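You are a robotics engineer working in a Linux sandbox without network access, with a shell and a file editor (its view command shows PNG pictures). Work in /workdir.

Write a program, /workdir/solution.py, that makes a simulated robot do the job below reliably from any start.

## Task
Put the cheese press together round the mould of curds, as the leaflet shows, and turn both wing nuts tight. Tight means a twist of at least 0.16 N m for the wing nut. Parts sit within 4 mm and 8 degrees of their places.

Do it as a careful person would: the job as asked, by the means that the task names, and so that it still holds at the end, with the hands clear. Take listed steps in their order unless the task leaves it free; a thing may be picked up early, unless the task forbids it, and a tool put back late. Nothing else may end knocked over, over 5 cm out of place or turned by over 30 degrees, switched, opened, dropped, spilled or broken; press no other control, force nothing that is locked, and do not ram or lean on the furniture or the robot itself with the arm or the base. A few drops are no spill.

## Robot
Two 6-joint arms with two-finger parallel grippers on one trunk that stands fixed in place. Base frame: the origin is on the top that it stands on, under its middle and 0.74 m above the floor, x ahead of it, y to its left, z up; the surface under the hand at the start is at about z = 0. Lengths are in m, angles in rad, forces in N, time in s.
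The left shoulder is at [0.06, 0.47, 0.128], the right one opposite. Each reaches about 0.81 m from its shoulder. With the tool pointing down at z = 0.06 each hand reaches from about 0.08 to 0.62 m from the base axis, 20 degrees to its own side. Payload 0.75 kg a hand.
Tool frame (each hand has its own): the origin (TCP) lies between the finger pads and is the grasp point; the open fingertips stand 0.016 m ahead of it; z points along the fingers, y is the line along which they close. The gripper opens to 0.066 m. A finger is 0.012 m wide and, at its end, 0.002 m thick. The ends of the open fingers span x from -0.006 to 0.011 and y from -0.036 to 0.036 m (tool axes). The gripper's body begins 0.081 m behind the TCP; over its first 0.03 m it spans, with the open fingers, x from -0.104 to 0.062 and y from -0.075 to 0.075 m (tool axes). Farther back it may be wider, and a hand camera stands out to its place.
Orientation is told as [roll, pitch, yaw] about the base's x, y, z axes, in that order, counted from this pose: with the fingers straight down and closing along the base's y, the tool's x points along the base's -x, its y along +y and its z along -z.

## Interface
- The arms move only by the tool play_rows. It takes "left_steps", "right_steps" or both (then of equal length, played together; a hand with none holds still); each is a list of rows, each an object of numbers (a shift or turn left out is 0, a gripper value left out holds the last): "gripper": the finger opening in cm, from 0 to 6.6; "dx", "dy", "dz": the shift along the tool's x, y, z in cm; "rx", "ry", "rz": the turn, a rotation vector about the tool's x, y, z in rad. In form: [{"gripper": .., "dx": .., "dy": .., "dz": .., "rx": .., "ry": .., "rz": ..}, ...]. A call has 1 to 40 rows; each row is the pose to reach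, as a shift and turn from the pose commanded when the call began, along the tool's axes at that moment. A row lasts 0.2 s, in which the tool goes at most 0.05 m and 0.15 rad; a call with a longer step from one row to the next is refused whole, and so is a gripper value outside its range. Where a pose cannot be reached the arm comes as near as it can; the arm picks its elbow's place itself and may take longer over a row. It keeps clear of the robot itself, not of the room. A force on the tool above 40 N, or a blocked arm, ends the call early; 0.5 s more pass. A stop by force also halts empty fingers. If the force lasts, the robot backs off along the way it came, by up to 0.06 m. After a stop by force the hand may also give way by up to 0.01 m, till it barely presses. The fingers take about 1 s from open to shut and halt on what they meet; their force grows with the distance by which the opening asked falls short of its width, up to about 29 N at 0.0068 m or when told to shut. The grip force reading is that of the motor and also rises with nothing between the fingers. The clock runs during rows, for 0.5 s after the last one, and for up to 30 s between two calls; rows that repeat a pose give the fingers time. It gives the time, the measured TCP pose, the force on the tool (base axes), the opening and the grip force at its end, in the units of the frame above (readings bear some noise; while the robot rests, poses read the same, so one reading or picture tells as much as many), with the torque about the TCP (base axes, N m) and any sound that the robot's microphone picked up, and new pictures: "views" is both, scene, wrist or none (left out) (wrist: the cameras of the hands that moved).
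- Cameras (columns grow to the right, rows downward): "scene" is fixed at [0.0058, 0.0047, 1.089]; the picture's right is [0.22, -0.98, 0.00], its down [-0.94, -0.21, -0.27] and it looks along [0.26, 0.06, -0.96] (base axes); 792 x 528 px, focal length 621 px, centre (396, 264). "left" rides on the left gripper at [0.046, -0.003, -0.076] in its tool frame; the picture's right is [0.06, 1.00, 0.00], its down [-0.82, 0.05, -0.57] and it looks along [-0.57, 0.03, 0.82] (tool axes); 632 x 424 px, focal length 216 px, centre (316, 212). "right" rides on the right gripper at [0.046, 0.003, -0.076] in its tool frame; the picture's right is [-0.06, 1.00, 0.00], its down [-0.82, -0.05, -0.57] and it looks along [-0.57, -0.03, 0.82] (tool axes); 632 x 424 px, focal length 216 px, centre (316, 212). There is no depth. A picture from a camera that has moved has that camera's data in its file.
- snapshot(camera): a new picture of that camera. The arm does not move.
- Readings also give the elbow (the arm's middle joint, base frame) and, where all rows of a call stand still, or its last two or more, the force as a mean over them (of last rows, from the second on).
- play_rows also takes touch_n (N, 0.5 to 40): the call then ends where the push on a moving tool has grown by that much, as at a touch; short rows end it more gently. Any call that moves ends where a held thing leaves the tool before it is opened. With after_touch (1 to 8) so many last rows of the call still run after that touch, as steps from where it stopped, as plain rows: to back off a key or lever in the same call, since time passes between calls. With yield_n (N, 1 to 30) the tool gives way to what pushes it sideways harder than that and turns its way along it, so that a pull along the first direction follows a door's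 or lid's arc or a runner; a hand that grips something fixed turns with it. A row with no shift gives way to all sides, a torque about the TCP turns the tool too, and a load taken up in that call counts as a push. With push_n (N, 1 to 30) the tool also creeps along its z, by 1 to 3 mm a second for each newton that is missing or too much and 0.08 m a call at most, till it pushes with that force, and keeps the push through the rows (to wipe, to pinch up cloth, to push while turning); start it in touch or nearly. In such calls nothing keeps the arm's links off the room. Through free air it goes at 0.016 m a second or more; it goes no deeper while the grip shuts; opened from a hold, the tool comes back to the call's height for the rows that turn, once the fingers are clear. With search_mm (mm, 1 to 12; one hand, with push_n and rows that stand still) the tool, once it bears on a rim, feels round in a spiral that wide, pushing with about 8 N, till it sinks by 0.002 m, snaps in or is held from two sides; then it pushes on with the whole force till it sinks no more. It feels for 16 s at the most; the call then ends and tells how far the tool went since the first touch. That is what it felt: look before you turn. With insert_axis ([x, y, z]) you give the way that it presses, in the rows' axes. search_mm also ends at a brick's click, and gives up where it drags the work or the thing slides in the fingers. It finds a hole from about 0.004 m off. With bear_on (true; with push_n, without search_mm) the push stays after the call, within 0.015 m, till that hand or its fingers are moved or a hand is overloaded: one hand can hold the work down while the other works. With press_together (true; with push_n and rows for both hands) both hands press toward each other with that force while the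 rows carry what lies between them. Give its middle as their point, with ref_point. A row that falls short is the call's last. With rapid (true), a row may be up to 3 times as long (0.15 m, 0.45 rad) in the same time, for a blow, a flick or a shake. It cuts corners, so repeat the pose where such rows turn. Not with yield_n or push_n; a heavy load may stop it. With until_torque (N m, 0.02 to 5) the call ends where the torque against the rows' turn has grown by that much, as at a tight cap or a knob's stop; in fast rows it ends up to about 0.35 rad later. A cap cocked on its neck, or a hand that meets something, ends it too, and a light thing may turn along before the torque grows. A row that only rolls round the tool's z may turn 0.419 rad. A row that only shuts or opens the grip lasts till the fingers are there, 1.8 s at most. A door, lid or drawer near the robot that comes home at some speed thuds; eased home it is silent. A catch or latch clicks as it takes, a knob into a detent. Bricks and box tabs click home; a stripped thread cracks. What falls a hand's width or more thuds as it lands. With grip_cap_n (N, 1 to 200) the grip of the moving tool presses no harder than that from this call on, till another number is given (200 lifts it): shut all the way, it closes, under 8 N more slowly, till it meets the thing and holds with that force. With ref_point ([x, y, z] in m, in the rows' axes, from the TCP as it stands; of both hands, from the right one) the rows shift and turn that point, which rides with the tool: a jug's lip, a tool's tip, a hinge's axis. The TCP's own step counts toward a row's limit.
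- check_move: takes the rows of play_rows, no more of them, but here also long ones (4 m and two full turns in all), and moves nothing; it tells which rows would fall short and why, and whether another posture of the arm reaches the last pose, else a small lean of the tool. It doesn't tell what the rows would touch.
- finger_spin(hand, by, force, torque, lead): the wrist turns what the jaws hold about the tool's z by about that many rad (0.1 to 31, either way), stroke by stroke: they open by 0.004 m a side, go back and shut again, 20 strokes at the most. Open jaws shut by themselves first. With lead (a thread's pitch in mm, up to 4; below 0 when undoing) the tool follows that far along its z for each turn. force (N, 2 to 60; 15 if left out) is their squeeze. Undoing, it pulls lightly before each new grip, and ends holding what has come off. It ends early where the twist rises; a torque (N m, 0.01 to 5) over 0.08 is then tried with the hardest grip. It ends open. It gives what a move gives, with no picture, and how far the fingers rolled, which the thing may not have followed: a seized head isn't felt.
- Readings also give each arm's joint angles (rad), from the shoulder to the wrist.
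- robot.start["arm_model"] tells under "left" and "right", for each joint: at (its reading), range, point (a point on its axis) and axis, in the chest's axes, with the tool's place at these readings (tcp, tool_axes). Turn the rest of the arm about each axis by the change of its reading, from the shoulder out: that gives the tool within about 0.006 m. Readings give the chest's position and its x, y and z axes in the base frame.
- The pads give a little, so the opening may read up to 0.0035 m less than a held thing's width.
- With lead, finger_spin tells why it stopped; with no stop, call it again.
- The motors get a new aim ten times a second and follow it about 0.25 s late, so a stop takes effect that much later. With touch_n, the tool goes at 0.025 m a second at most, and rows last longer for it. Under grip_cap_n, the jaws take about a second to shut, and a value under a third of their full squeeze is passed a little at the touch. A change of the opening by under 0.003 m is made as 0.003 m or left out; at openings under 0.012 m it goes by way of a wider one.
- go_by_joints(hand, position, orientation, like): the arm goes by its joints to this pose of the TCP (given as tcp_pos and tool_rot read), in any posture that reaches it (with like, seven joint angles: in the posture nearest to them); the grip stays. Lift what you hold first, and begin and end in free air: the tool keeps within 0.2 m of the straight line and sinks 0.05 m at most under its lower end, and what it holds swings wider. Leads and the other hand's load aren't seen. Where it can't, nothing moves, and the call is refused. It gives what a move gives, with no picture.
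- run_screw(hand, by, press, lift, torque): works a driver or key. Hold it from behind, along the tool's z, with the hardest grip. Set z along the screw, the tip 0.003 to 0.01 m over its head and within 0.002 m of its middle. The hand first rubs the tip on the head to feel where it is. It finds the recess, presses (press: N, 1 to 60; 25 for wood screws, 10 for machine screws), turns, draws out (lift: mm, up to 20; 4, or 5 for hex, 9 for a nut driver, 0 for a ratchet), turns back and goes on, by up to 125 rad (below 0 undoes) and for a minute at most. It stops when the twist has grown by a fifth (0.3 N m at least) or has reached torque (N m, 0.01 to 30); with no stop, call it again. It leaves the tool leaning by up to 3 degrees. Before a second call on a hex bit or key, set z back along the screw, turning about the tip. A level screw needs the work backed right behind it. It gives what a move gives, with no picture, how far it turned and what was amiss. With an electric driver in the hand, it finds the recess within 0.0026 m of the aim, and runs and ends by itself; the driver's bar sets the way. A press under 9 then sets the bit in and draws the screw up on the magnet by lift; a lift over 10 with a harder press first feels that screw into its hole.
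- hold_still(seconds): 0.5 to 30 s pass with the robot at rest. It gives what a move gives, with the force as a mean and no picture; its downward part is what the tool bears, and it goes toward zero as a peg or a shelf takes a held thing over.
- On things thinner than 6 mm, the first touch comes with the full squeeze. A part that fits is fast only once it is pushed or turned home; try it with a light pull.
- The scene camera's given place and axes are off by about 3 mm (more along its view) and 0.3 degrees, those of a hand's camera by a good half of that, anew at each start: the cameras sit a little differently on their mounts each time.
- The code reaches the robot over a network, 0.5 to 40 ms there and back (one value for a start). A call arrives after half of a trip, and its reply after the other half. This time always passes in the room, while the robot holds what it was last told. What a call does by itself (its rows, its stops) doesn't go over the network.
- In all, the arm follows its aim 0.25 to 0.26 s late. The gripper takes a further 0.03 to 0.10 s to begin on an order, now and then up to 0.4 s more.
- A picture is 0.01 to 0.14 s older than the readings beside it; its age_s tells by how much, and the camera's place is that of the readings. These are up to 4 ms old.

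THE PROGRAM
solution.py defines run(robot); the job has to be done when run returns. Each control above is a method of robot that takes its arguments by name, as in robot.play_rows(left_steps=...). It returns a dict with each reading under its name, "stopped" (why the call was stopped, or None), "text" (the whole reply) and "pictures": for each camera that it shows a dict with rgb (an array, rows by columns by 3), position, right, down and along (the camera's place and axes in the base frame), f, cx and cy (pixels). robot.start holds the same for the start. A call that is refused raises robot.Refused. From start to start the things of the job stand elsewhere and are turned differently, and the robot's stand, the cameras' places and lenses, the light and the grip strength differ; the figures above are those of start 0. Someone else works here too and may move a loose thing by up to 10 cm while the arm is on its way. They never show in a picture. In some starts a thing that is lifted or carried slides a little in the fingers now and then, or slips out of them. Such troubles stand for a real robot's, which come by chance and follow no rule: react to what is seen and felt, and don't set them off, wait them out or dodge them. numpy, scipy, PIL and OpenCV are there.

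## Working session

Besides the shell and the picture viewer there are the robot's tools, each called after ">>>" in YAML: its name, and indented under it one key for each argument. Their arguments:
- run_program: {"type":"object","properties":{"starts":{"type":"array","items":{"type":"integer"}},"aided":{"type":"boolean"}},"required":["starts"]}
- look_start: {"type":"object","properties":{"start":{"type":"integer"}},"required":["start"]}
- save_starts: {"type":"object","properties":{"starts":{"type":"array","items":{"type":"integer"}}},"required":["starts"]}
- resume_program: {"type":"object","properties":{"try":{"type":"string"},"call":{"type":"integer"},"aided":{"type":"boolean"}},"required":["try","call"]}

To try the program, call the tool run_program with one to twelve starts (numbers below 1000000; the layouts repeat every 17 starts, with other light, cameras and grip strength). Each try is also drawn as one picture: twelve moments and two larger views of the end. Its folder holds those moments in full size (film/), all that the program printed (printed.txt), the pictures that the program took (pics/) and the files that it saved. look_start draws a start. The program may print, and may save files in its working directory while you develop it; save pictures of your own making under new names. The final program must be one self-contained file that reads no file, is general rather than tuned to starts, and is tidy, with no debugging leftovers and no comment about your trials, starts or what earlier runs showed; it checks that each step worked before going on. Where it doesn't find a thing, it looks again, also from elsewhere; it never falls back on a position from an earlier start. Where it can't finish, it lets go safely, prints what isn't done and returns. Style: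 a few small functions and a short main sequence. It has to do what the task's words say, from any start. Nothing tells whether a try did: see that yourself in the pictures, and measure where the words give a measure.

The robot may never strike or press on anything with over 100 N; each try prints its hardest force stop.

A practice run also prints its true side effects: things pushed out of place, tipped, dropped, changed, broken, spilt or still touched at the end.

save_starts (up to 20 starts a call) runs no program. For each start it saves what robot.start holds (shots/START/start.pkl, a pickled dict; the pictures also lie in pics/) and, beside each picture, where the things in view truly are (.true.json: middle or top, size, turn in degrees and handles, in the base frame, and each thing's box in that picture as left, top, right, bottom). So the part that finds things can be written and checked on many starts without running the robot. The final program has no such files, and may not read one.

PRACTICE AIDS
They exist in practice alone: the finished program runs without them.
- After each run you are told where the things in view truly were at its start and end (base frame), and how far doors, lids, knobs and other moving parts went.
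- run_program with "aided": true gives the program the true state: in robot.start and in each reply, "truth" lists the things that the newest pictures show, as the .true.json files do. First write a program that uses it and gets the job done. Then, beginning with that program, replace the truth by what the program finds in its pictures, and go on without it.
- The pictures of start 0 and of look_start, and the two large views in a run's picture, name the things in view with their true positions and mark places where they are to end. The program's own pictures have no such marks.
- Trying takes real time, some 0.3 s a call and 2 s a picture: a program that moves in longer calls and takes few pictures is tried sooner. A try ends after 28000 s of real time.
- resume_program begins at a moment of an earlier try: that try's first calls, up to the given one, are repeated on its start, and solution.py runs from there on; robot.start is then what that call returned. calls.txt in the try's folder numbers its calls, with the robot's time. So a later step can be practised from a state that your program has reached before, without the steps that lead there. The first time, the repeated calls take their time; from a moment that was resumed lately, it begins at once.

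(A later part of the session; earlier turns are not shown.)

>>> run_program:
  starts: [128,129,130,131,132,133,134,135]

```text
start 128: the program ran to its end; ended at 3309 s after 1932 calls; force stops 0; side effects: none; picture: runs/068_start128/film.png
truly, at the start (base frame, m): cheese press base middle [0.436, -0.061, 0.1], turned 12.0 degrees; drip tray middle [0.384, 0.138, 0.007], turned 45.0 degrees; draining dish middle [0.149, 0.072, 0.011], turned -69.0 degrees; curd mould middle [0.076, -0.185, 0.035], turned 90.0 degrees; wooden follower middle [0.498, -0.26, 0.015], turned 162.0 degrees; pusher block middle [0.323, -0.512, 0.017], turned 144.0 degrees; pressure bar middle [0.263, -0.162, 0.01], turned -95.0 degrees; pressure gauge middle [0.405, 0.275, 0.036], turned -90.0 degrees; press spring middle [0.185, 0.296, 0.015], turned -139.0 degrees; brass collar middle [0.298, 0.364, 0.004], turned 84.0 degrees; press spring middle [0.385, -0.311, 0.015], turned 90.0 degrees; brass collar middle [0.247, -0.374, 0.004], turned -123.0 degrees; wing nut middle [0.449, 0.294, 0.008], turned -122.0 degrees; wing nut middle [0.181, -0.335, 0.008], turned 17.0 degrees; leaflet middle [0.689, -0.103, 0.133], turned -88.0 degrees
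truly, at the end (base frame, m): cheese press base middle [0.417, -0.076, 0.1], turned -8.0 degrees; drip tray middle [0.417, -0.075, 0.037], turned 123.0 degrees; draining dish middle [0.417, -0.075, 0.044], turned -137.0 degrees; curd mould middle [0.416, -0.075, 0.073], turned -26.0 degrees; wooden follower middle [0.415, -0.075, 0.101], turned 140.0 degrees; pusher block middle [0.415, -0.075, 0.115], turned -118.0 degrees; pressure bar middle [0.416, -0.076, 0.142], turned 172.0 degrees; pressure gauge middle [0.416, -0.076, 0.166], turned 172.0 degrees; press spring middle [0.503, -0.089, 0.167], turned 89.0 degrees; brass collar middle [0.329, -0.063, 0.186], turned 117.0 degrees; brass collar middle [0.503, -0.088, 0.186], turned -9.0 degrees; wing nut middle [0.504, -0.088, 0.202], turned -173.0 degrees; wing nut middle [0.33, -0.063, 0.202], turned -163.0 degrees
Setback: there is no room to slide the press
Setback: there is no room to slide the press
Setback: there is no room to slide the press
Setback: there is no room to slide the press
Setback: there is no room to slide the press
Setback: there is no room to slide the press
Setback: there is no room to slide the press
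Setback: there is no room to slide the press
Setback: there is no room to slide the press
Setback: there is no room to slide the press
Not done: leave the press where it stood

start 129: the program ran to its end; ended at 2897 s after 1757 calls; force stops 0; side effects: none; picture: runs/068_start129/film.png
truly, at the start (base frame, m): cheese press base middle [0.392, 0.048, 0.1], turned -4.0 degrees; drip tray middle [0.438, 0.239, 0.007], turned 7.0 degrees; draining dish middle [0.244, 0.268, 0.011], turned -84.0 degrees; curd mould middle [0.34, -0.224, 0.035], turned 151.0 degrees; wooden follower middle [0.491, -0.192, 0.015], turned -114.0 degrees; pusher block middle [0.469, -0.383, 0.017], turned -162.0 degrees; pressure bar middle [0.195, 0.027, 0.01], turned -86.0 degrees; pressure gauge middle [0.405, 0.375, 0.036], turned -90.0 degrees; press spring middle [0.277, 0.368, 0.015], turned 50.0 degrees; brass collar middle [0.471, 0.432, 0.004], turned 80.0 degrees; press spring middle [0.385, -0.119, 0.015], turned 14.0 degrees; brass collar middle [0.171, -0.377, 0.004], turned 8.0 degrees; wing nut middle [0.086, 0.246, 0.008], turned -106.0 degrees; wing nut middle [0.092, -0.225, 0.008], turned -100.0 degrees; leaflet middle [0.67, 0.046, 0.133], turned -90.0 degrees
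truly, at the end (base frame, m): cheese press base middle [0.364, 0.047, 0.1], turned -1.0 degrees; drip tray middle [0.365, 0.047, 0.037], turned 22.0 degrees; draining dish middle [0.364, 0.048, 0.044], turned 8.0 degrees; curd mould middle [0.364, 0.049, 0.073], turned 107.0 degrees; wooden follower middle [0.363, 0.049, 0.101], turned -110.0 degrees; pusher block middle [0.363, 0.049, 0.115], turned -158.0 degrees; pressure bar middle [0.363, 0.047, 0.142], turned -1.0 degrees; pressure gauge middle [0.363, 0.047, 0.166], turned 179.0 degrees; press spring middle [0.451, 0.046, 0.167], turned -78.0 degrees; brass collar middle [0.451, 0.046, 0.186], turned 119.0 degrees; press spring middle [0.275, 0.048, 0.167], turned -27.0 degrees; brass collar middle [0.275, 0.048, 0.186], turned -90.0 degrees; wing nut middle [0.276, 0.047, 0.202], turned -46.0 degrees; wing nut middle [0.452, 0.046, 0.202], turned -27.0 degrees
The press is put together and both wing nuts are tight.

start 130: the program ran to its end; ended at 3318 s after 1955 calls; force stops 0; side effects: none; picture: runs/068_start130/film.png
truly, at the start (base frame, m): cheese press base middle [0.423, -0.028, 0.1], turned 40.0 degrees; drip tray middle [0.438, 0.186, 0.007], turned -173.0 degrees; draining dish middle [0.264, 0.218, 0.011], turned -84.0 degrees; curd mould middle [0.32, -0.437, 0.035], turned 164.0 degrees; wooden follower middle [0.482, -0.238, 0.015], turned -2.0 degrees; pusher block middle [0.228, -0.228, 0.017], turned -97.0 degrees; pressure bar middle [0.248, -0.068, 0.01], turned -94.0 degrees; pressure gauge middle [0.405, 0.325, 0.036], turned -90.0 degrees; press spring middle [0.418, 0.404, 0.015], turned 22.0 degrees; brass collar middle [0.188, 0.094, 0.004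], turned -9.0 degrees; press spring middle [0.434, -0.341, 0.015], turned 164.0 degrees; brass collar middle [0.092, -0.19, 0.004], turned 180.0 degrees; wing nut middle [0.161, -0.033, 0.008], turned 148.0 degrees; wing nut middle [0.119, -0.301, 0.008], turned 43.0 degrees; leaflet middle [0.693, -0.002, 0.133], turned -90.0 degrees
truly, at the end (base frame, m): cheese press base middle [0.413, -0.018, 0.1], turned 43.0 degrees; drip tray middle [0.412, -0.017, 0.037], turned 111.0 degrees; draining dish middle [0.414, -0.018, 0.044], turned 157.0 degrees; curd mould middle [0.413, -0.017, 0.073], turned 148.0 degrees; wooden follower middle [0.414, -0.016, 0.101], turned 40.0 degrees; pusher block middle [0.414, -0.017, 0.115], turned -143.0 degrees; pressure bar middle [0.413, -0.018, 0.142], turned -136.0 degrees; pressure gauge middle [0.413, -0.018, 0.166], turned -136.0 degrees; press spring middle [0.477, 0.043, 0.167], turned 71.0 degrees; brass collar middle [0.349, -0.079, 0.186], turned -23.0 degrees; press spring middle [0.349, -0.079, 0.167], turned -167.0 degrees; brass collar middle [0.477, 0.043, 0.186], turned -118.0 degrees; wing nut middle [0.477, 0.042, 0.202], turned 62.0 degrees; wing nut middle [0.349, -0.079, 0.202], turned -153.0 degrees
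Setback: the left arm was stopped in row 9 (left hand): the held thing left the tool; the commanded pose is now the measured one
The press is put together and both wing nuts are tight.

start 131: the program ran to its end; ended at 3120 s after 1809 calls; force stops 0; side effects: none; picture: runs/068_start131/film.png
truly, at the start (base frame, m): cheese press base middle [0.415, 0.076, 0.1], turned 175.0 degrees; drip tray middle [0.461, 0.294, 0.007], turned 41.0 degrees; draining dish middle [0.288, 0.29, 0.011], turned -86.0 degrees; curd mould middle [0.211, -0.146, 0.035], turned -2.0 degrees; wooden follower middle [0.429, -0.089, 0.015], turned 19.0 degrees; pusher block middle [0.422, -0.354, 0.017], turned -40.0 degrees; pressure bar middle [0.202, 0.09, 0.01], turned 73.0 degrees; pressure gauge middle [0.405, 0.425, 0.036], turned -90.0 degrees; press spring middle [0.199, 0.304, 0.015], turned 99.0 degrees; brass collar middle [0.264, 0.445, 0.004], turned -142.0 degrees; press spring middle [0.073, -0.135, 0.015], turned -155.0 degrees; brass collar middle [0.074, 0.028, 0.004], turned -8.0 degrees; wing nut middle [0.434, 0.546, 0.008], turned 28.0 degrees; wing nut middle [0.152, -0.274, 0.008], turned -59.0 degrees; dairy towel middle [0.68, -0.32, 0.008], turned -82.0 degrees; garden cabbage middle [0.67, -0.78, 0.068], turned -90.0 degrees
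truly, at the end (base frame, m): cheese press base middle [0.389, 0.068, 0.1], turned 177.0 degrees; drip tray middle [0.391, 0.067, 0.037], turned 65.0 degrees; draining dish middle [0.39, 0.068, 0.044], turned 1.0 degrees; curd mould middle [0.39, 0.069, 0.073], turned -3.0 degrees; wooden follower middle [0.389, 0.069, 0.101], turned 6.0 degrees; pusher block middle [0.389, 0.07, 0.115], turned -36.0 degrees; pressure bar middle [0.389, 0.068, 0.142], turned -3.0 degrees; pressure gauge middle [0.388, 0.068, 0.166], turned 177.0 degrees; press spring middle [0.301, 0.073, 0.167], turned 21.0 degrees; brass collar middle [0.301, 0.073, 0.186], turned 57.0 degrees; press spring middle [0.476, 0.063, 0.167], turned -64.0 degrees; brass collar middle [0.477, 0.063, 0.186], turned 117.0 degrees; wing nut middle [0.477, 0.063, 0.202], turned -52.0 degrees; wing nut middle [0.302, 0.072, 0.202], turned -45.0 degrees
The press is put together and both wing nuts are tight.

start 132: the program ran to its end; ended at 2778 s after 1699 calls; force stops 0; side effects: none; picture: runs/068_start132/film.png
truly, at the start (base frame, m): cheese press base middle [0.232, 0.035, 0.1], turned -92.0 degrees; drip tray middle [0.34, 0.264, 0.007], turned -81.0 degrees; draining dish middle [0.325, 0.507, 0.011], turned -119.0 degrees; curd mould middle [0.219, -0.18, 0.035], turned -62.0 degrees; wooden follower middle [0.405, -0.248, 0.015], turned -94.0 degrees; pusher block middle [-0.025, -0.196, 0.017], turned -179.0 degrees; pressure bar middle [0.116, 0.055, 0.01], turned -91.0 degrees; pressure gauge middle [0.305, 0.375, 0.036], turned -90.0 degrees; press spring middle [0.35, 0.065, 0.015], turned 24.0 degrees; brass collar middle [0.073, 0.232, 0.004], turned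 52.0 degrees; press spring middle [0.176, -0.297, 0.015], turned 87.0 degrees; brass collar middle [0.373, -0.383, 0.004], turned 128.0 degrees; wing nut middle [0.117, 0.324, 0.008], turned -165.0 degrees; wing nut middle [0.253, -0.334, 0.008], turned 48.0 degrees; dairy towel middle [0.58, -0.37, 0.008], turned -82.0 degrees; garden cabbage middle [0.57, -0.83, 0.068], turned -90.0 degrees
truly, at the end (base frame, m): cheese press base middle [0.233, 0.036, 0.1], turned -92.0 degrees; drip tray middle [0.233, 0.035, 0.037], turned -160.0 degrees; draining dish middle [0.233, 0.035, 0.044], turned 72.0 degrees; curd mould middle [0.233, 0.036, 0.073], turned -65.0 degrees; wooden follower middle [0.234, 0.036, 0.101], turned -38.0 degrees; pusher block middle [0.234, 0.036, 0.115], turned 73.0 degrees; pressure bar middle [0.233, 0.036, 0.142], turned -92.0 degrees; pressure gauge middle [0.232, 0.036, 0.166], turned -92.0 degrees; press spring middle [0.236, 0.124, 0.167], turned 91.0 degrees; brass collar middle [0.236, 0.124, 0.186], turned 82.0 degrees; press spring middle [0.23, -0.052, 0.167], turned -135.0 degrees; brass collar middle [0.23, -0.052, 0.186], turned -122.0 degrees; wing nut middle [0.236, 0.123, 0.202], turned -69.0 degrees; wing nut middle [0.23, -0.052, 0.202], turned 53.0 degrees; dairy towel middle [0.58, -0.37, 0.008], turned -82.0 degrees
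Setback: the gauge does not lie as it did
Setback: the gauge does not lie as it did
The press is put together and both wing nuts are tight.

start 133: the program ran to its end; ended at 6002 s after 3753 calls; force stops 1, the hardest at 40 N; side effects: none; picture: runs/068_start133/film.png
truly, at the start (base frame, m): cheese press base middle [0.205, 0.041, 0.1], turned -97.0 degrees; drip tray middle [0.373, 0.204, 0.007], turned -91.0 degrees; draining dish middle [0.202, 0.266, 0.011], turned -88.0 degrees; curd mould middle [0.145, -0.204, 0.035], turned -7.0 degrees; wooden follower middle [0.308, -0.406, 0.015], turned -114.0 degrees; pusher block middle [0.315, -0.169, 0.017], turned -9.0 degrees; pressure bar middle [0.339, -0.002, 0.01], turned -83.0 degrees; pressure gauge middle [0.305, 0.375, 0.036], turned -90.0 degrees; press spring middle [0.061, 0.053, 0.015], turned 66.0 degrees; brass collar middle [-0.001, 0.223, 0.004], turned 152.0 degrees; press spring middle [0.058, -0.172, 0.015], turned -69.0 degrees; brass collar middle [0.006, -0.127, 0.004], turned -168.0 degrees; wing nut middle [0.096, 0.22, 0.008], turned 95.0 degrees; leaflet middle [0.593, -0.007, 0.133], turned -90.0 degrees
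truly, at the end (base frame, m): cheese press base middle [0.207, 0.032, 0.1], turned -96.0 degrees; drip tray middle [0.207, 0.032, 0.037], turned -167.0 degrees; draining dish middle [0.205, 0.031, 0.044], turned -93.0 degrees; curd mould middle [0.206, 0.031, 0.073], turned 50.0 degrees; wooden follower middle [0.206, 0.031, 0.101], turned -136.0 degrees; pusher block middle [0.207, 0.031, 0.115], turned 18.0 degrees; pressure bar middle [0.207, 0.033, 0.142], turned -95.0 degrees; pressure gauge middle [0.207, 0.033, 0.166], turned -95.0 degrees; press spring middle [0.215, 0.12, 0.167], turned 44.0 degrees; brass collar middle [0.216, 0.12, 0.186], turned 102.0 degrees; press spring middle [0.199, -0.055, 0.167], turned -124.0 degrees; brass collar middle [0.199, -0.055, 0.186], turned -149.0 degrees; wing nut middle [0.215, 0.12, 0.202], turned -75.0 degrees; wing nut middle [0.198, -0.055, 0.202], turned 70.0 degrees; dairy towel middle [0.58, -0.37, 0.008], turned -82.0 degrees
Setback: the block does not go in
Setback: the spring does not go in
Setback: the nut clings to the fingers
Setback: the nut clings to the fingers
Setback: the nut clings to the fingers
Setback: the right arm was stopped in row 1 (right hand): the force on the tool passed its limit at 40 N (the readings are from after the stop); the commanded pose is now the measured one
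Setback: a wing nut does not show where it should be
Setback: a wing nut does not show where it should be
Setback: the nut does not lie as it did
Setback: the nut is not in the fingers as it should be
Setback: a wing nut does not show where it should be
The press is put together and both wing nuts are tight.

start 134: the program ran to its end; ended at 2762 s after 1714 calls; force stops 0; side effects: none; picture: runs/068_start134/film.png
truly, at the start (base frame, m): cheese press base middle [0.379, 0.015, 0.1], turned -95.0 degrees; drip tray middle [0.548, 0.365, 0.007], turned 155.0 degrees; draining dish middle [0.245, 0.245, 0.011], turned 2.0 degrees; curd mould middle [0.262, -0.25, 0.035], turned -100.0 degrees; wooden follower middle [0.418, -0.179, 0.015], turned -81.0 degrees; pusher block middle [0.383, -0.298, 0.017], turned -168.0 degrees; pressure bar middle [0.168, 0.002, 0.01], turned 107.0 degrees; pressure gauge middle [0.405, 0.375, 0.036], turned -90.0 degrees; press spring middle [0.332, 0.432, 0.015], turned 24.0 degrees; brass collar middle [0.363, 0.195, 0.004], turned -82.0 degrees; press spring middle [0.069, -0.132, 0.015], turned -52.0 degrees; brass collar middle [0.486, -0.391, 0.004], turned -27.0 degrees; wing nut middle [0.499, 0.181, 0.008], turned 160.0 degrees; wing nut middle [0.076, -0.072, 0.008], turned 63.0 degrees; leaflet middle [0.658, 0.027, 0.133], turned -91.0 degrees
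truly, at the end (base frame, m): cheese press base middle [0.377, 0.009, 0.1], turned -88.0 degrees; drip tray middle [0.377, 0.009, 0.037], turned 115.0 degrees; draining dish middle [0.377, 0.01, 0.044], turned -72.0 degrees; curd mould middle [0.378, 0.009, 0.073], turned -20.0 degrees; wooden follower middle [0.378, 0.01, 0.101], turned -81.0 degrees; pusher block middle [0.378, 0.009, 0.115], turned -126.0 degrees; pressure bar middle [0.377, 0.009, 0.142], turned 92.0 degrees; pressure gauge middle [0.377, 0.01, 0.166], turned -88.0 degrees; press spring middle [0.373, 0.098, 0.167], turned -91.0 degrees; brass collar middle [0.373, 0.097, 0.186], turned 3.0 degrees; press spring middle [0.38, -0.078, 0.167], turned -152.0 degrees; brass collar middle [0.38, -0.079, 0.186], turned 29.0 degrees; wing nut middle [0.374, 0.097, 0.202], turned -81.0 degrees; wing nut middle [0.379, -0.079, 0.202], turned -132.0 degrees
The press is put together and both wing nuts are tight.

start 135: the program ran to its end; ended at 2682 s after 1651 calls; force stops 0; side effects: none; picture: runs/068_start135/film.png
truly, at the start (base frame, m): cheese press base middle [0.325, -0.003, 0.1], turned -91.0 degrees; drip tray middle [0.469, 0.219, 0.007], turned -78.0 degrees; draining dish middle [0.259, 0.192, 0.011], turned -96.0 degrees; curd mould middle [0.494, -0.042, 0.035], turned -14.0 degrees; wooden follower middle [0.442, -0.249, 0.015], turned -79.0 degrees; pusher block middle [0.218, -0.293, 0.017], turned 161.0 degrees; pressure bar middle [0.196, -0.007, 0.01], turned 94.0 degrees; pressure gauge middle [0.405, 0.325, 0.036], turned -90.0 degrees; press spring middle [0.135, 0.121, 0.015], turned -107.0 degrees; brass collar middle [0.156, 0.29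, 0.004], turned -57.0 degrees; press spring middle [0.075, -0.056, 0.015], turned 171.0 degrees; brass collar middle [0.032, -0.276, 0.004], turned -58.0 degrees; wing nut middle [0.265, 0.324, 0.008], turned 130.0 degrees; wing nut middle [0.11, -0.107, 0.008], turned 115.0 degrees; leaflet middle [0.685, -0.054, 0.133], turned -92.0 degrees
truly, at the end (base frame, m): cheese press base middle [0.329, 0.001, 0.1], turned -87.0 degrees; drip tray middle [0.329, -0.001, 0.037], turned -124.0 degrees; draining dish middle [0.329, -0.001, 0.044], turned -124.0 degrees; curd mould middle [0.329, -0.001, 0.073], turned 4.0 degrees; wooden follower middle [0.329, 0.0, 0.101], turned -49.0 degrees; pusher block middle [0.329, 0.0, 0.115], turned 93.0 degrees; pressure bar middle [0.329, 0.0, 0.142], turned 93.0 degrees; pressure gauge middle [0.329, 0.0, 0.166], turned -87.0 degrees; press spring middle [0.323, 0.088, 0.167], turned -82.0 degrees; brass collar middle [0.324, 0.089, 0.186], turned -176.0 degrees; press spring middle [0.334, -0.088, 0.167], turned 139.0 degrees; brass collar middle [0.334, -0.087, 0.186], turned 139.0 degrees; wing nut middle [0.324, 0.088, 0.202], turned -45.0 degrees; wing nut middle [0.333, -0.087, 0.202], turned -98.0 degrees
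The press is put together and both wing nuts are tight.
```

View /workdir/runs/068_start128/film.png

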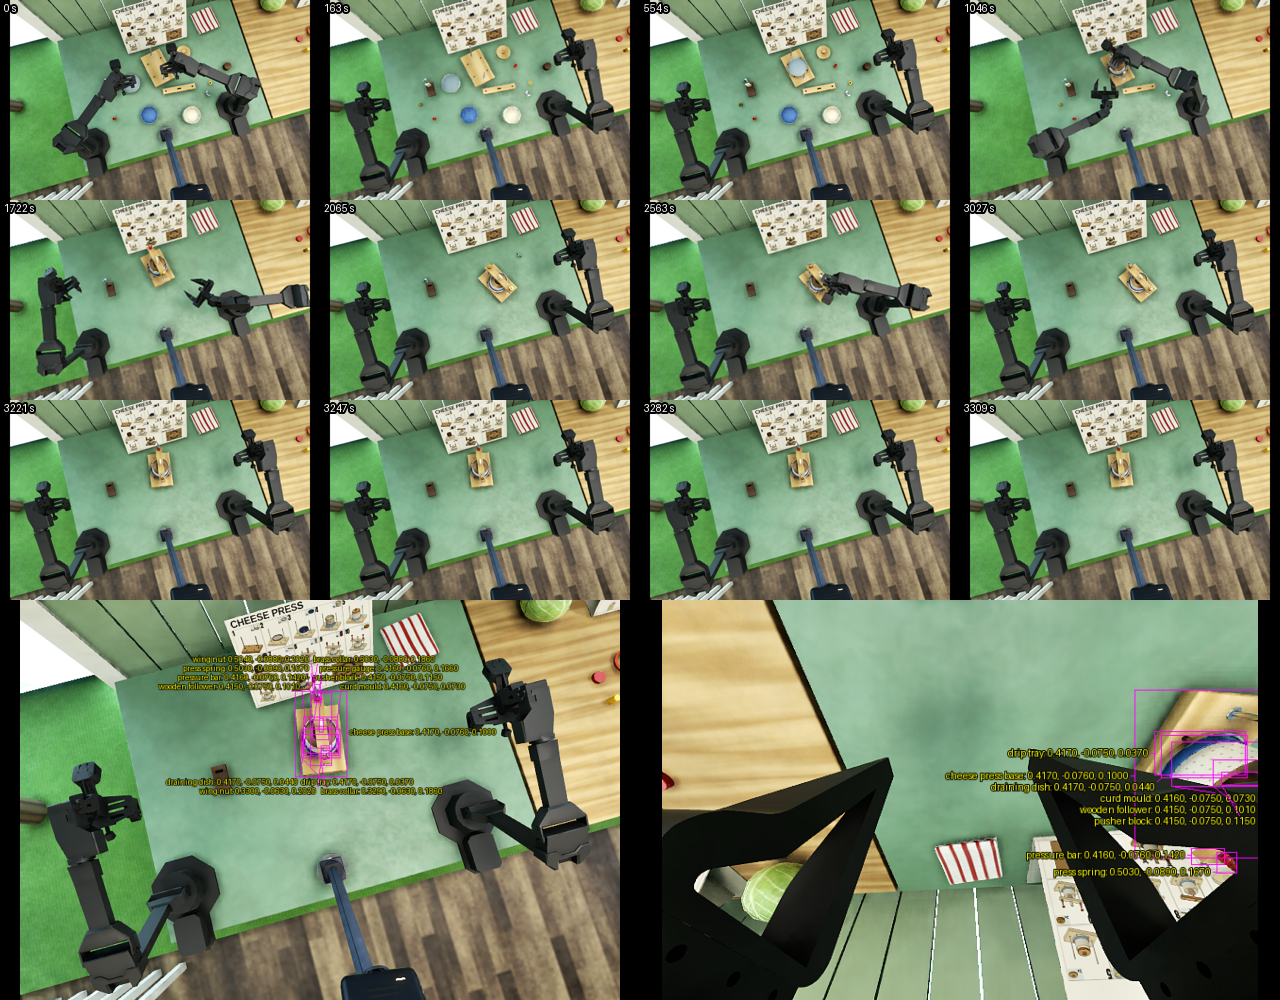

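View /workdir/runs/068_start133/film.png

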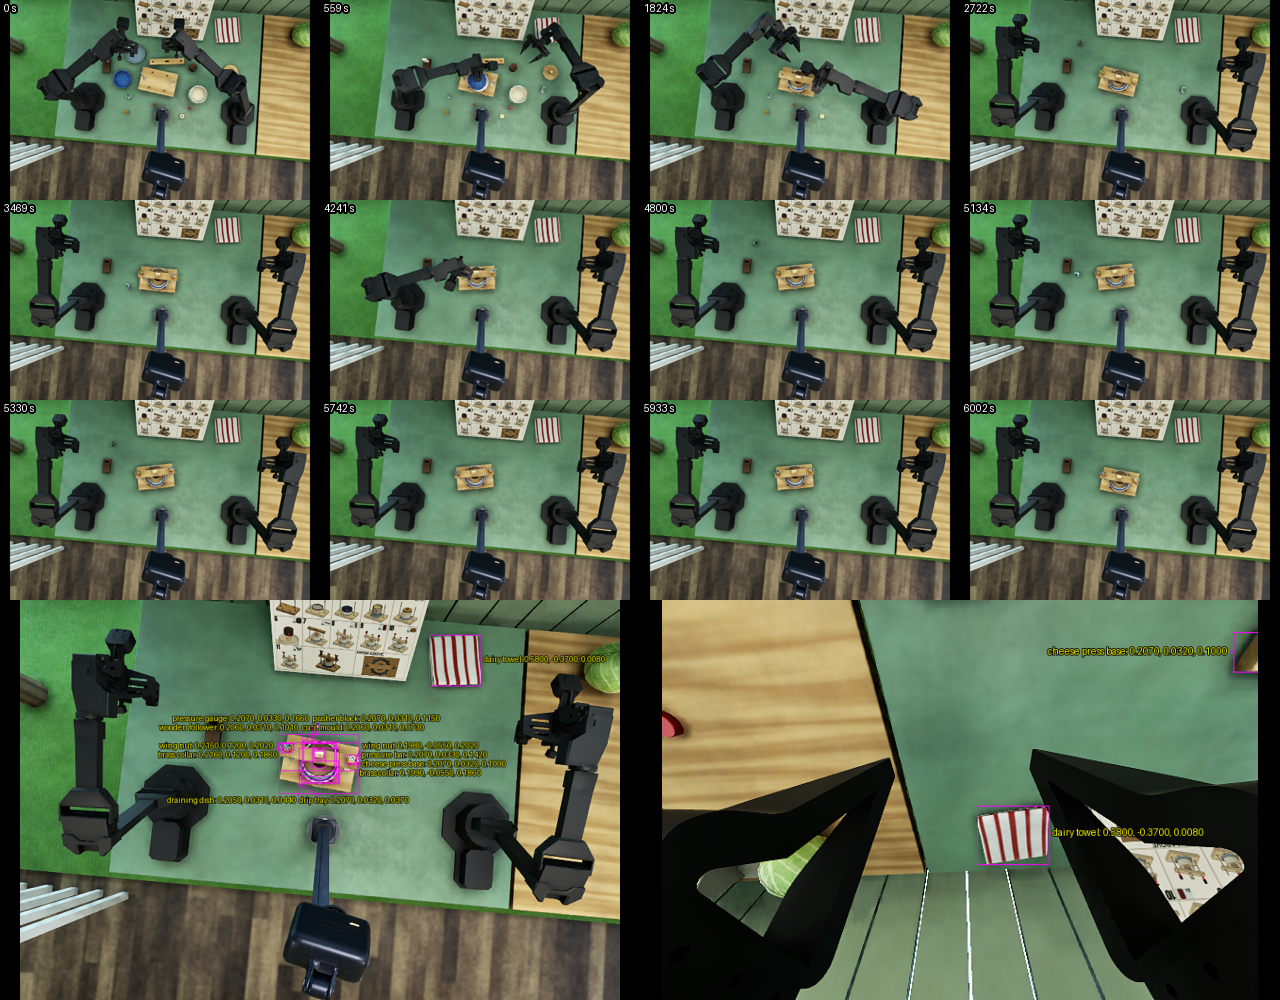

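```bash
cd /workdir && ls runs/068_start133 runs/068_start133/film && ls runs/068_start133/pics | wc -l && head -5 runs/068_start133/calls.txt && cat when.py pics.py && cat src/j_drag.py
```

```text
runs/068_start133:
calls.txt
film
film.png
pics
printed.txt
solution.py

runs/068_start133/film:
00_0s.png
01_559s.png
02_1824s.png
03_2722s.png
04_3469s.png
05_4241s.png
06_4800s.png
07_5134s.png
08_5330s.png
09_5742s.png
10_5933s.png
11_6002s.png
844
1 1.0 s play_rows
2 2.7 s go_by_joints
3 2.7 s snapshot
4 5.1 s play_rows
5 7.0 s go_by_joints
"""Maps setbacks (hold_still calls) of a clean run to the pictures round them."""
import sys,glob,json,os
def around(run,before=3,after=1):
    calls=[l.split() for l in open(f'runs/{run}/calls.txt')]
    pics=sorted(glob.glob(f'runs/{run}/pics/*.png'),key=lambda f:int(os.path.basename(f).split('_')[0]))[3:]
    n=0
    for c in calls:
        if c[3]=='snapshot': n+=1
        if c[3]=='hold_still': yield int(c[0]),pics[n-before:n+after]
if __name__=='__main__':
    for r in sys.argv[1:]:
        L=open(f'runs/{r}/calls.txt').read().splitlines()
        for c,p in around(r): print(r,c,[os.path.basename(f)[:-4] for f in p],' '.join(l.split()[1]+l.split()[3][0] for l in L[c-6:c+5]))
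from sheet import *
import glob,sys,os
def files(run):
    fs=sorted(glob.glob('runs/%s/pics/*.png'%run),key=lambda f:int(os.path.basename(f).split('_')[0]))[3:]
    sn=[int(l.split()[0]) for l in open('runs/%s/calls.txt'%run) if 'snapshot' in l]
    return dict(zip(sn,fs))
if __name__=='__main__':
    A=[]
    for a in sys.argv[1:]:
        if '_' in a: F=files(a)
        elif '-' in a: lo,hi=map(int,a.split('-')); print([(n,f.split('_')[-1][0]) for n,f in F.items() if lo<=n<=hi])
        else: A.append((a,F[int(a)]))
    sheet([Image.open(f).resize((474,318)) for n,f in A],'v/s.png',4,[n for n,f in A])

# ---------------------------------------------------------------- sliding the press

RODS = np.array([[ROD_X, 0, 0], [-ROD_X, 0, 0]])
EASY_REACH, TRAIL_LENGTH = 0.475, 0.225
BACK = pose([0, 0, -0.035])
RIM_GRIPS = tilted(*((0, 0, side * 50.2, 62.5, 7.5, 3, 18) for side in (1, -1)))


def out_of_reach(room, T):
    """By how much, with the base at pose T, a rod is too far away for a hand to stand upright over it."""
    return max(min(norm((rod - arm.shoulder)[:2]) for arm in room.arms) for rod in apply(T, RODS)) - EASY_REACH


def out_of_place(room, T):
    """How far, with the base at pose T, the rods are from where they stood at first (root mean square)."""
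    return norm(apply(T, RODS) - apply(room.home, RODS)) / np.sqrt(len(RODS))


def dragged(T, rod, shift):
    """The base's pose once one of its rods has been moved by a small shift."""
    out = unit(T[:3, :3] @ rod)
    spun = moved(T, spin=np.cross(out, shift) / TRAIL_LENGTH)
    return moved(spun, apply(T, rod) + shift - apply(spun, rod))


def drags(room, excess):
    """Straight moves of a rod that lessen an excess and touch nothing: cost, rod, the base's poses; the best first."""
    press = room.fitted()
    obstacles = Obstacles(room.fixed + room.things(*press), table=False)
    points = np.vstack([apply(part.seat, part.skin[::2]) for part in press])
    needed, found = min(0.015, obstacles.distance(apply(room.base.T, points)) - 2 * MM), []
    for rod, angle in itertools.product(RODS, np.arange(0, 360, 8) * DEG):
        poses, best = [room.base.T], excess(room, room.base.T) - 0.006
        while len(poses) < 22 and best > 0:
            poses = poses + [dragged(poses[-1], rod, 0.01 * turn(Z * angle)[:, 0])]
            clearance, left = obstacles.distance(apply(poses[-1], points)), excess(room, poses[-1])
            if clearance < needed:
                break
            if left < best:
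                best = left
                found.append((max(left, 0) + 0.001 * len(poses) - 0.5 * clearance, rod, poses))
    return sorted(found, key=lambda drag: drag[0])


def effort(arm, first, last):
    """How hard a drag is for an arm: its first joint is weak, and the rod may slip where it is pushed along the fingers."""
    onward = unit((last - first)[:3, 3])
    lever = abs(np.cross(first[:3, 3] - arm.shoulder, onward)[2])
    return 15 * max(lever - 0.4, 0) + 8 * max(0.5 - abs(first[:3, 1] @ onward), 0)


def rod_holds(room, rod, poses):
    """The best ways to hold a rod low down all along a drag: cost, arm, its hand's first and last pose."""
    press, options = room.fitted(), []
    start = apply(poses[0], rod) + 0.05 * Z
    around = Obstacles(room.fixed + room.things(*press))
    own = Obstacles([(part.shape, part.seat) for part in press])
    for arm, heading, tilt in itertools.product(room.arms, np.arange(-120, 121, 15) * DEG, np.array([52, 60, 70]) * DEG):
        hand = arm.posed([*arm.stance(pose(start))[:3], heading, 0, tilt]) @ pose([-PAD_X * MM, 0, -0.007])
        stages = [(moved(hand, apply(T, rod) - apply(poses[0], rod)), T) for T in poses[::4] + poses[-1:]]
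        stages = [(H @ BACK, T) for H, T in (stages[0], stages[-1])] + stages
        strain = max(arm.strain(H) for H, _ in stages)
        if strain < np.inf:
            bodies = [(arm.body(H, 0.03), T) for H, T in stages]
            clearance = min(min(around.distance(body) / 2, own.distance(apply(inv(T), body))) for body, T in bodies)
            if clearance > 0.006:
                options.append((strain + 0.02 / clearance + effort(arm, hand, stages[-1][0]), arm, hand, stages[-1][0]))
    return sorted(options, key=lambda option: option[0])[:3]


def can_leave_rod(room, arm, hand, T):
    """Whether a hand on a rod has a clear way back while the base stands at pose T."""
    present = room.base.T
    room.move_base(T)
    clear = room.can_leave(arm, hand @ BACK)
    room.move_base(present)
    return clear


def plan_drag(room, excess):
    """The best drag for which an arm gets to the rod and away again: arm, first and last hand pose, the base's poses."""
    options = ((100 * cost + hold[0], *hold[1:], poses)
               for cost, rod, poses in drags(room, excess)[:300] for hold in rod_holds(room, rod, poses))
    for _ in range(3):
        for _, arm, first, last, poses in sorted(itertools.islice(options, 30), key=lambda option: option[0]):
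            if can_leave_rod(room, arm, first, poses[0]) and can_leave_rod(room, arm, last, poses[-1]):
                return arm, first, last, poses
    raise Setback("there is no room to slide the press")


def haul(arm, T):
    """Takes the hand to pose T against a load; the soft arm has to aim beyond it."""
    onward = unit(arm.miss(T) * [1, 1, 0])
    arm.go(T, 0.005)
    for _ in range(4):
        say("   hauled", arm.miss(T) * 1e3, arm.force)
        if (short := arm.miss(T) @ onward) > 5 * MM:
            arm.nudge(min(short, 9 * MM) * onward)
    arm.relax()


def slide_press(room, excess, allowed):
    """Slides the press by one of its rods till an excess, out_of_reach or out_of_place, is less than allowed."""
    for _ in range(5):
        look_round(room)
        if excess(room, room.base.T) < allowed:
            return
        arm, hand, last, poses = plan_drag(room, excess)
        say("## drag", arm.side, "%.3f > %.3f" % (excess(room, poses[0]), excess(room, poses[-1])), len(poses), np.degrees(arm.stance(hand)[3:]))
        room.travel(arm, hand @ BACK, 0.03)
        arm.go(hand, 0.01)
        arm.settle(hand, 1.5 * MM)
        arm.set_gap(0.0)
        check_grip(arm, 7.5 * MM, "rod")
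        haul(arm, last)
        room.move_base(poses[min(round(norm((arm.hand - hand)[:2, 3]) / 0.01), len(poses) - 1)])
        arm.set_gap(0.03)
        arm.go(arm.hand @ BACK, 0.01)
    raise Setback("the press does not slide as it should")


def shift_mould(room, mould):
    """Takes the fitted mould by its rim, if a hand gets there, and slides it to the middle of the base."""
    found = holds(room, mould, mould.T, among=itertools.product(room.arms, RIM_GRIPS))
    for arm, grip in sorted(found, key=lambda key: found[key][0]):
        on_mould = inv(mould.T) @ found[arm, grip][1]
        room.park(arm.other)
        if room.travel_to_any(arm, [moved(mould.T @ on_mould, Z * HOVER)], grip.opening) and press_view(room, arm, mould, 0):
            say("## rim", arm.side, np.degrees(arm.stance(arm.hand)[3:]))
            reach_round(arm, mould, mould.T @ on_mould, grip)
            arm.set_gap(0.0)
            check_grip(arm, grip.width, "mould")
            arm.settle(moved(mould.T @ on_mould, (room.base.T - mould.T)[:3, 3] * [1, 1, 0]), 0.5 * MM)
            return let_go(arm)


def centre_mould(room):
    """Sees to it that the mould still stands in the middle, which sliding the press may have changed."""
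    mould = next(part for part in room.fitted() if part.kind == "mould")
    look_round(room)
    for within in (2 * MM, 2.4 * MM, 3 * MM, 3.5 * MM):
        if not measure(room, mould, 0.5):
            raise Setback("the mould does not show where it was put")
        report(room, None, mould)
        say("   stack", true_stack(room))
        count_as_fitted(room, mould, levelled(inv(room.base.T) @ mould.T, mould.seat[2, 3]))
        if norm(mould.seat[:2, 3]) < within:
            return
        shift_mould(room, mould)
    raise Setback("the mould does not stay in the middle")
```

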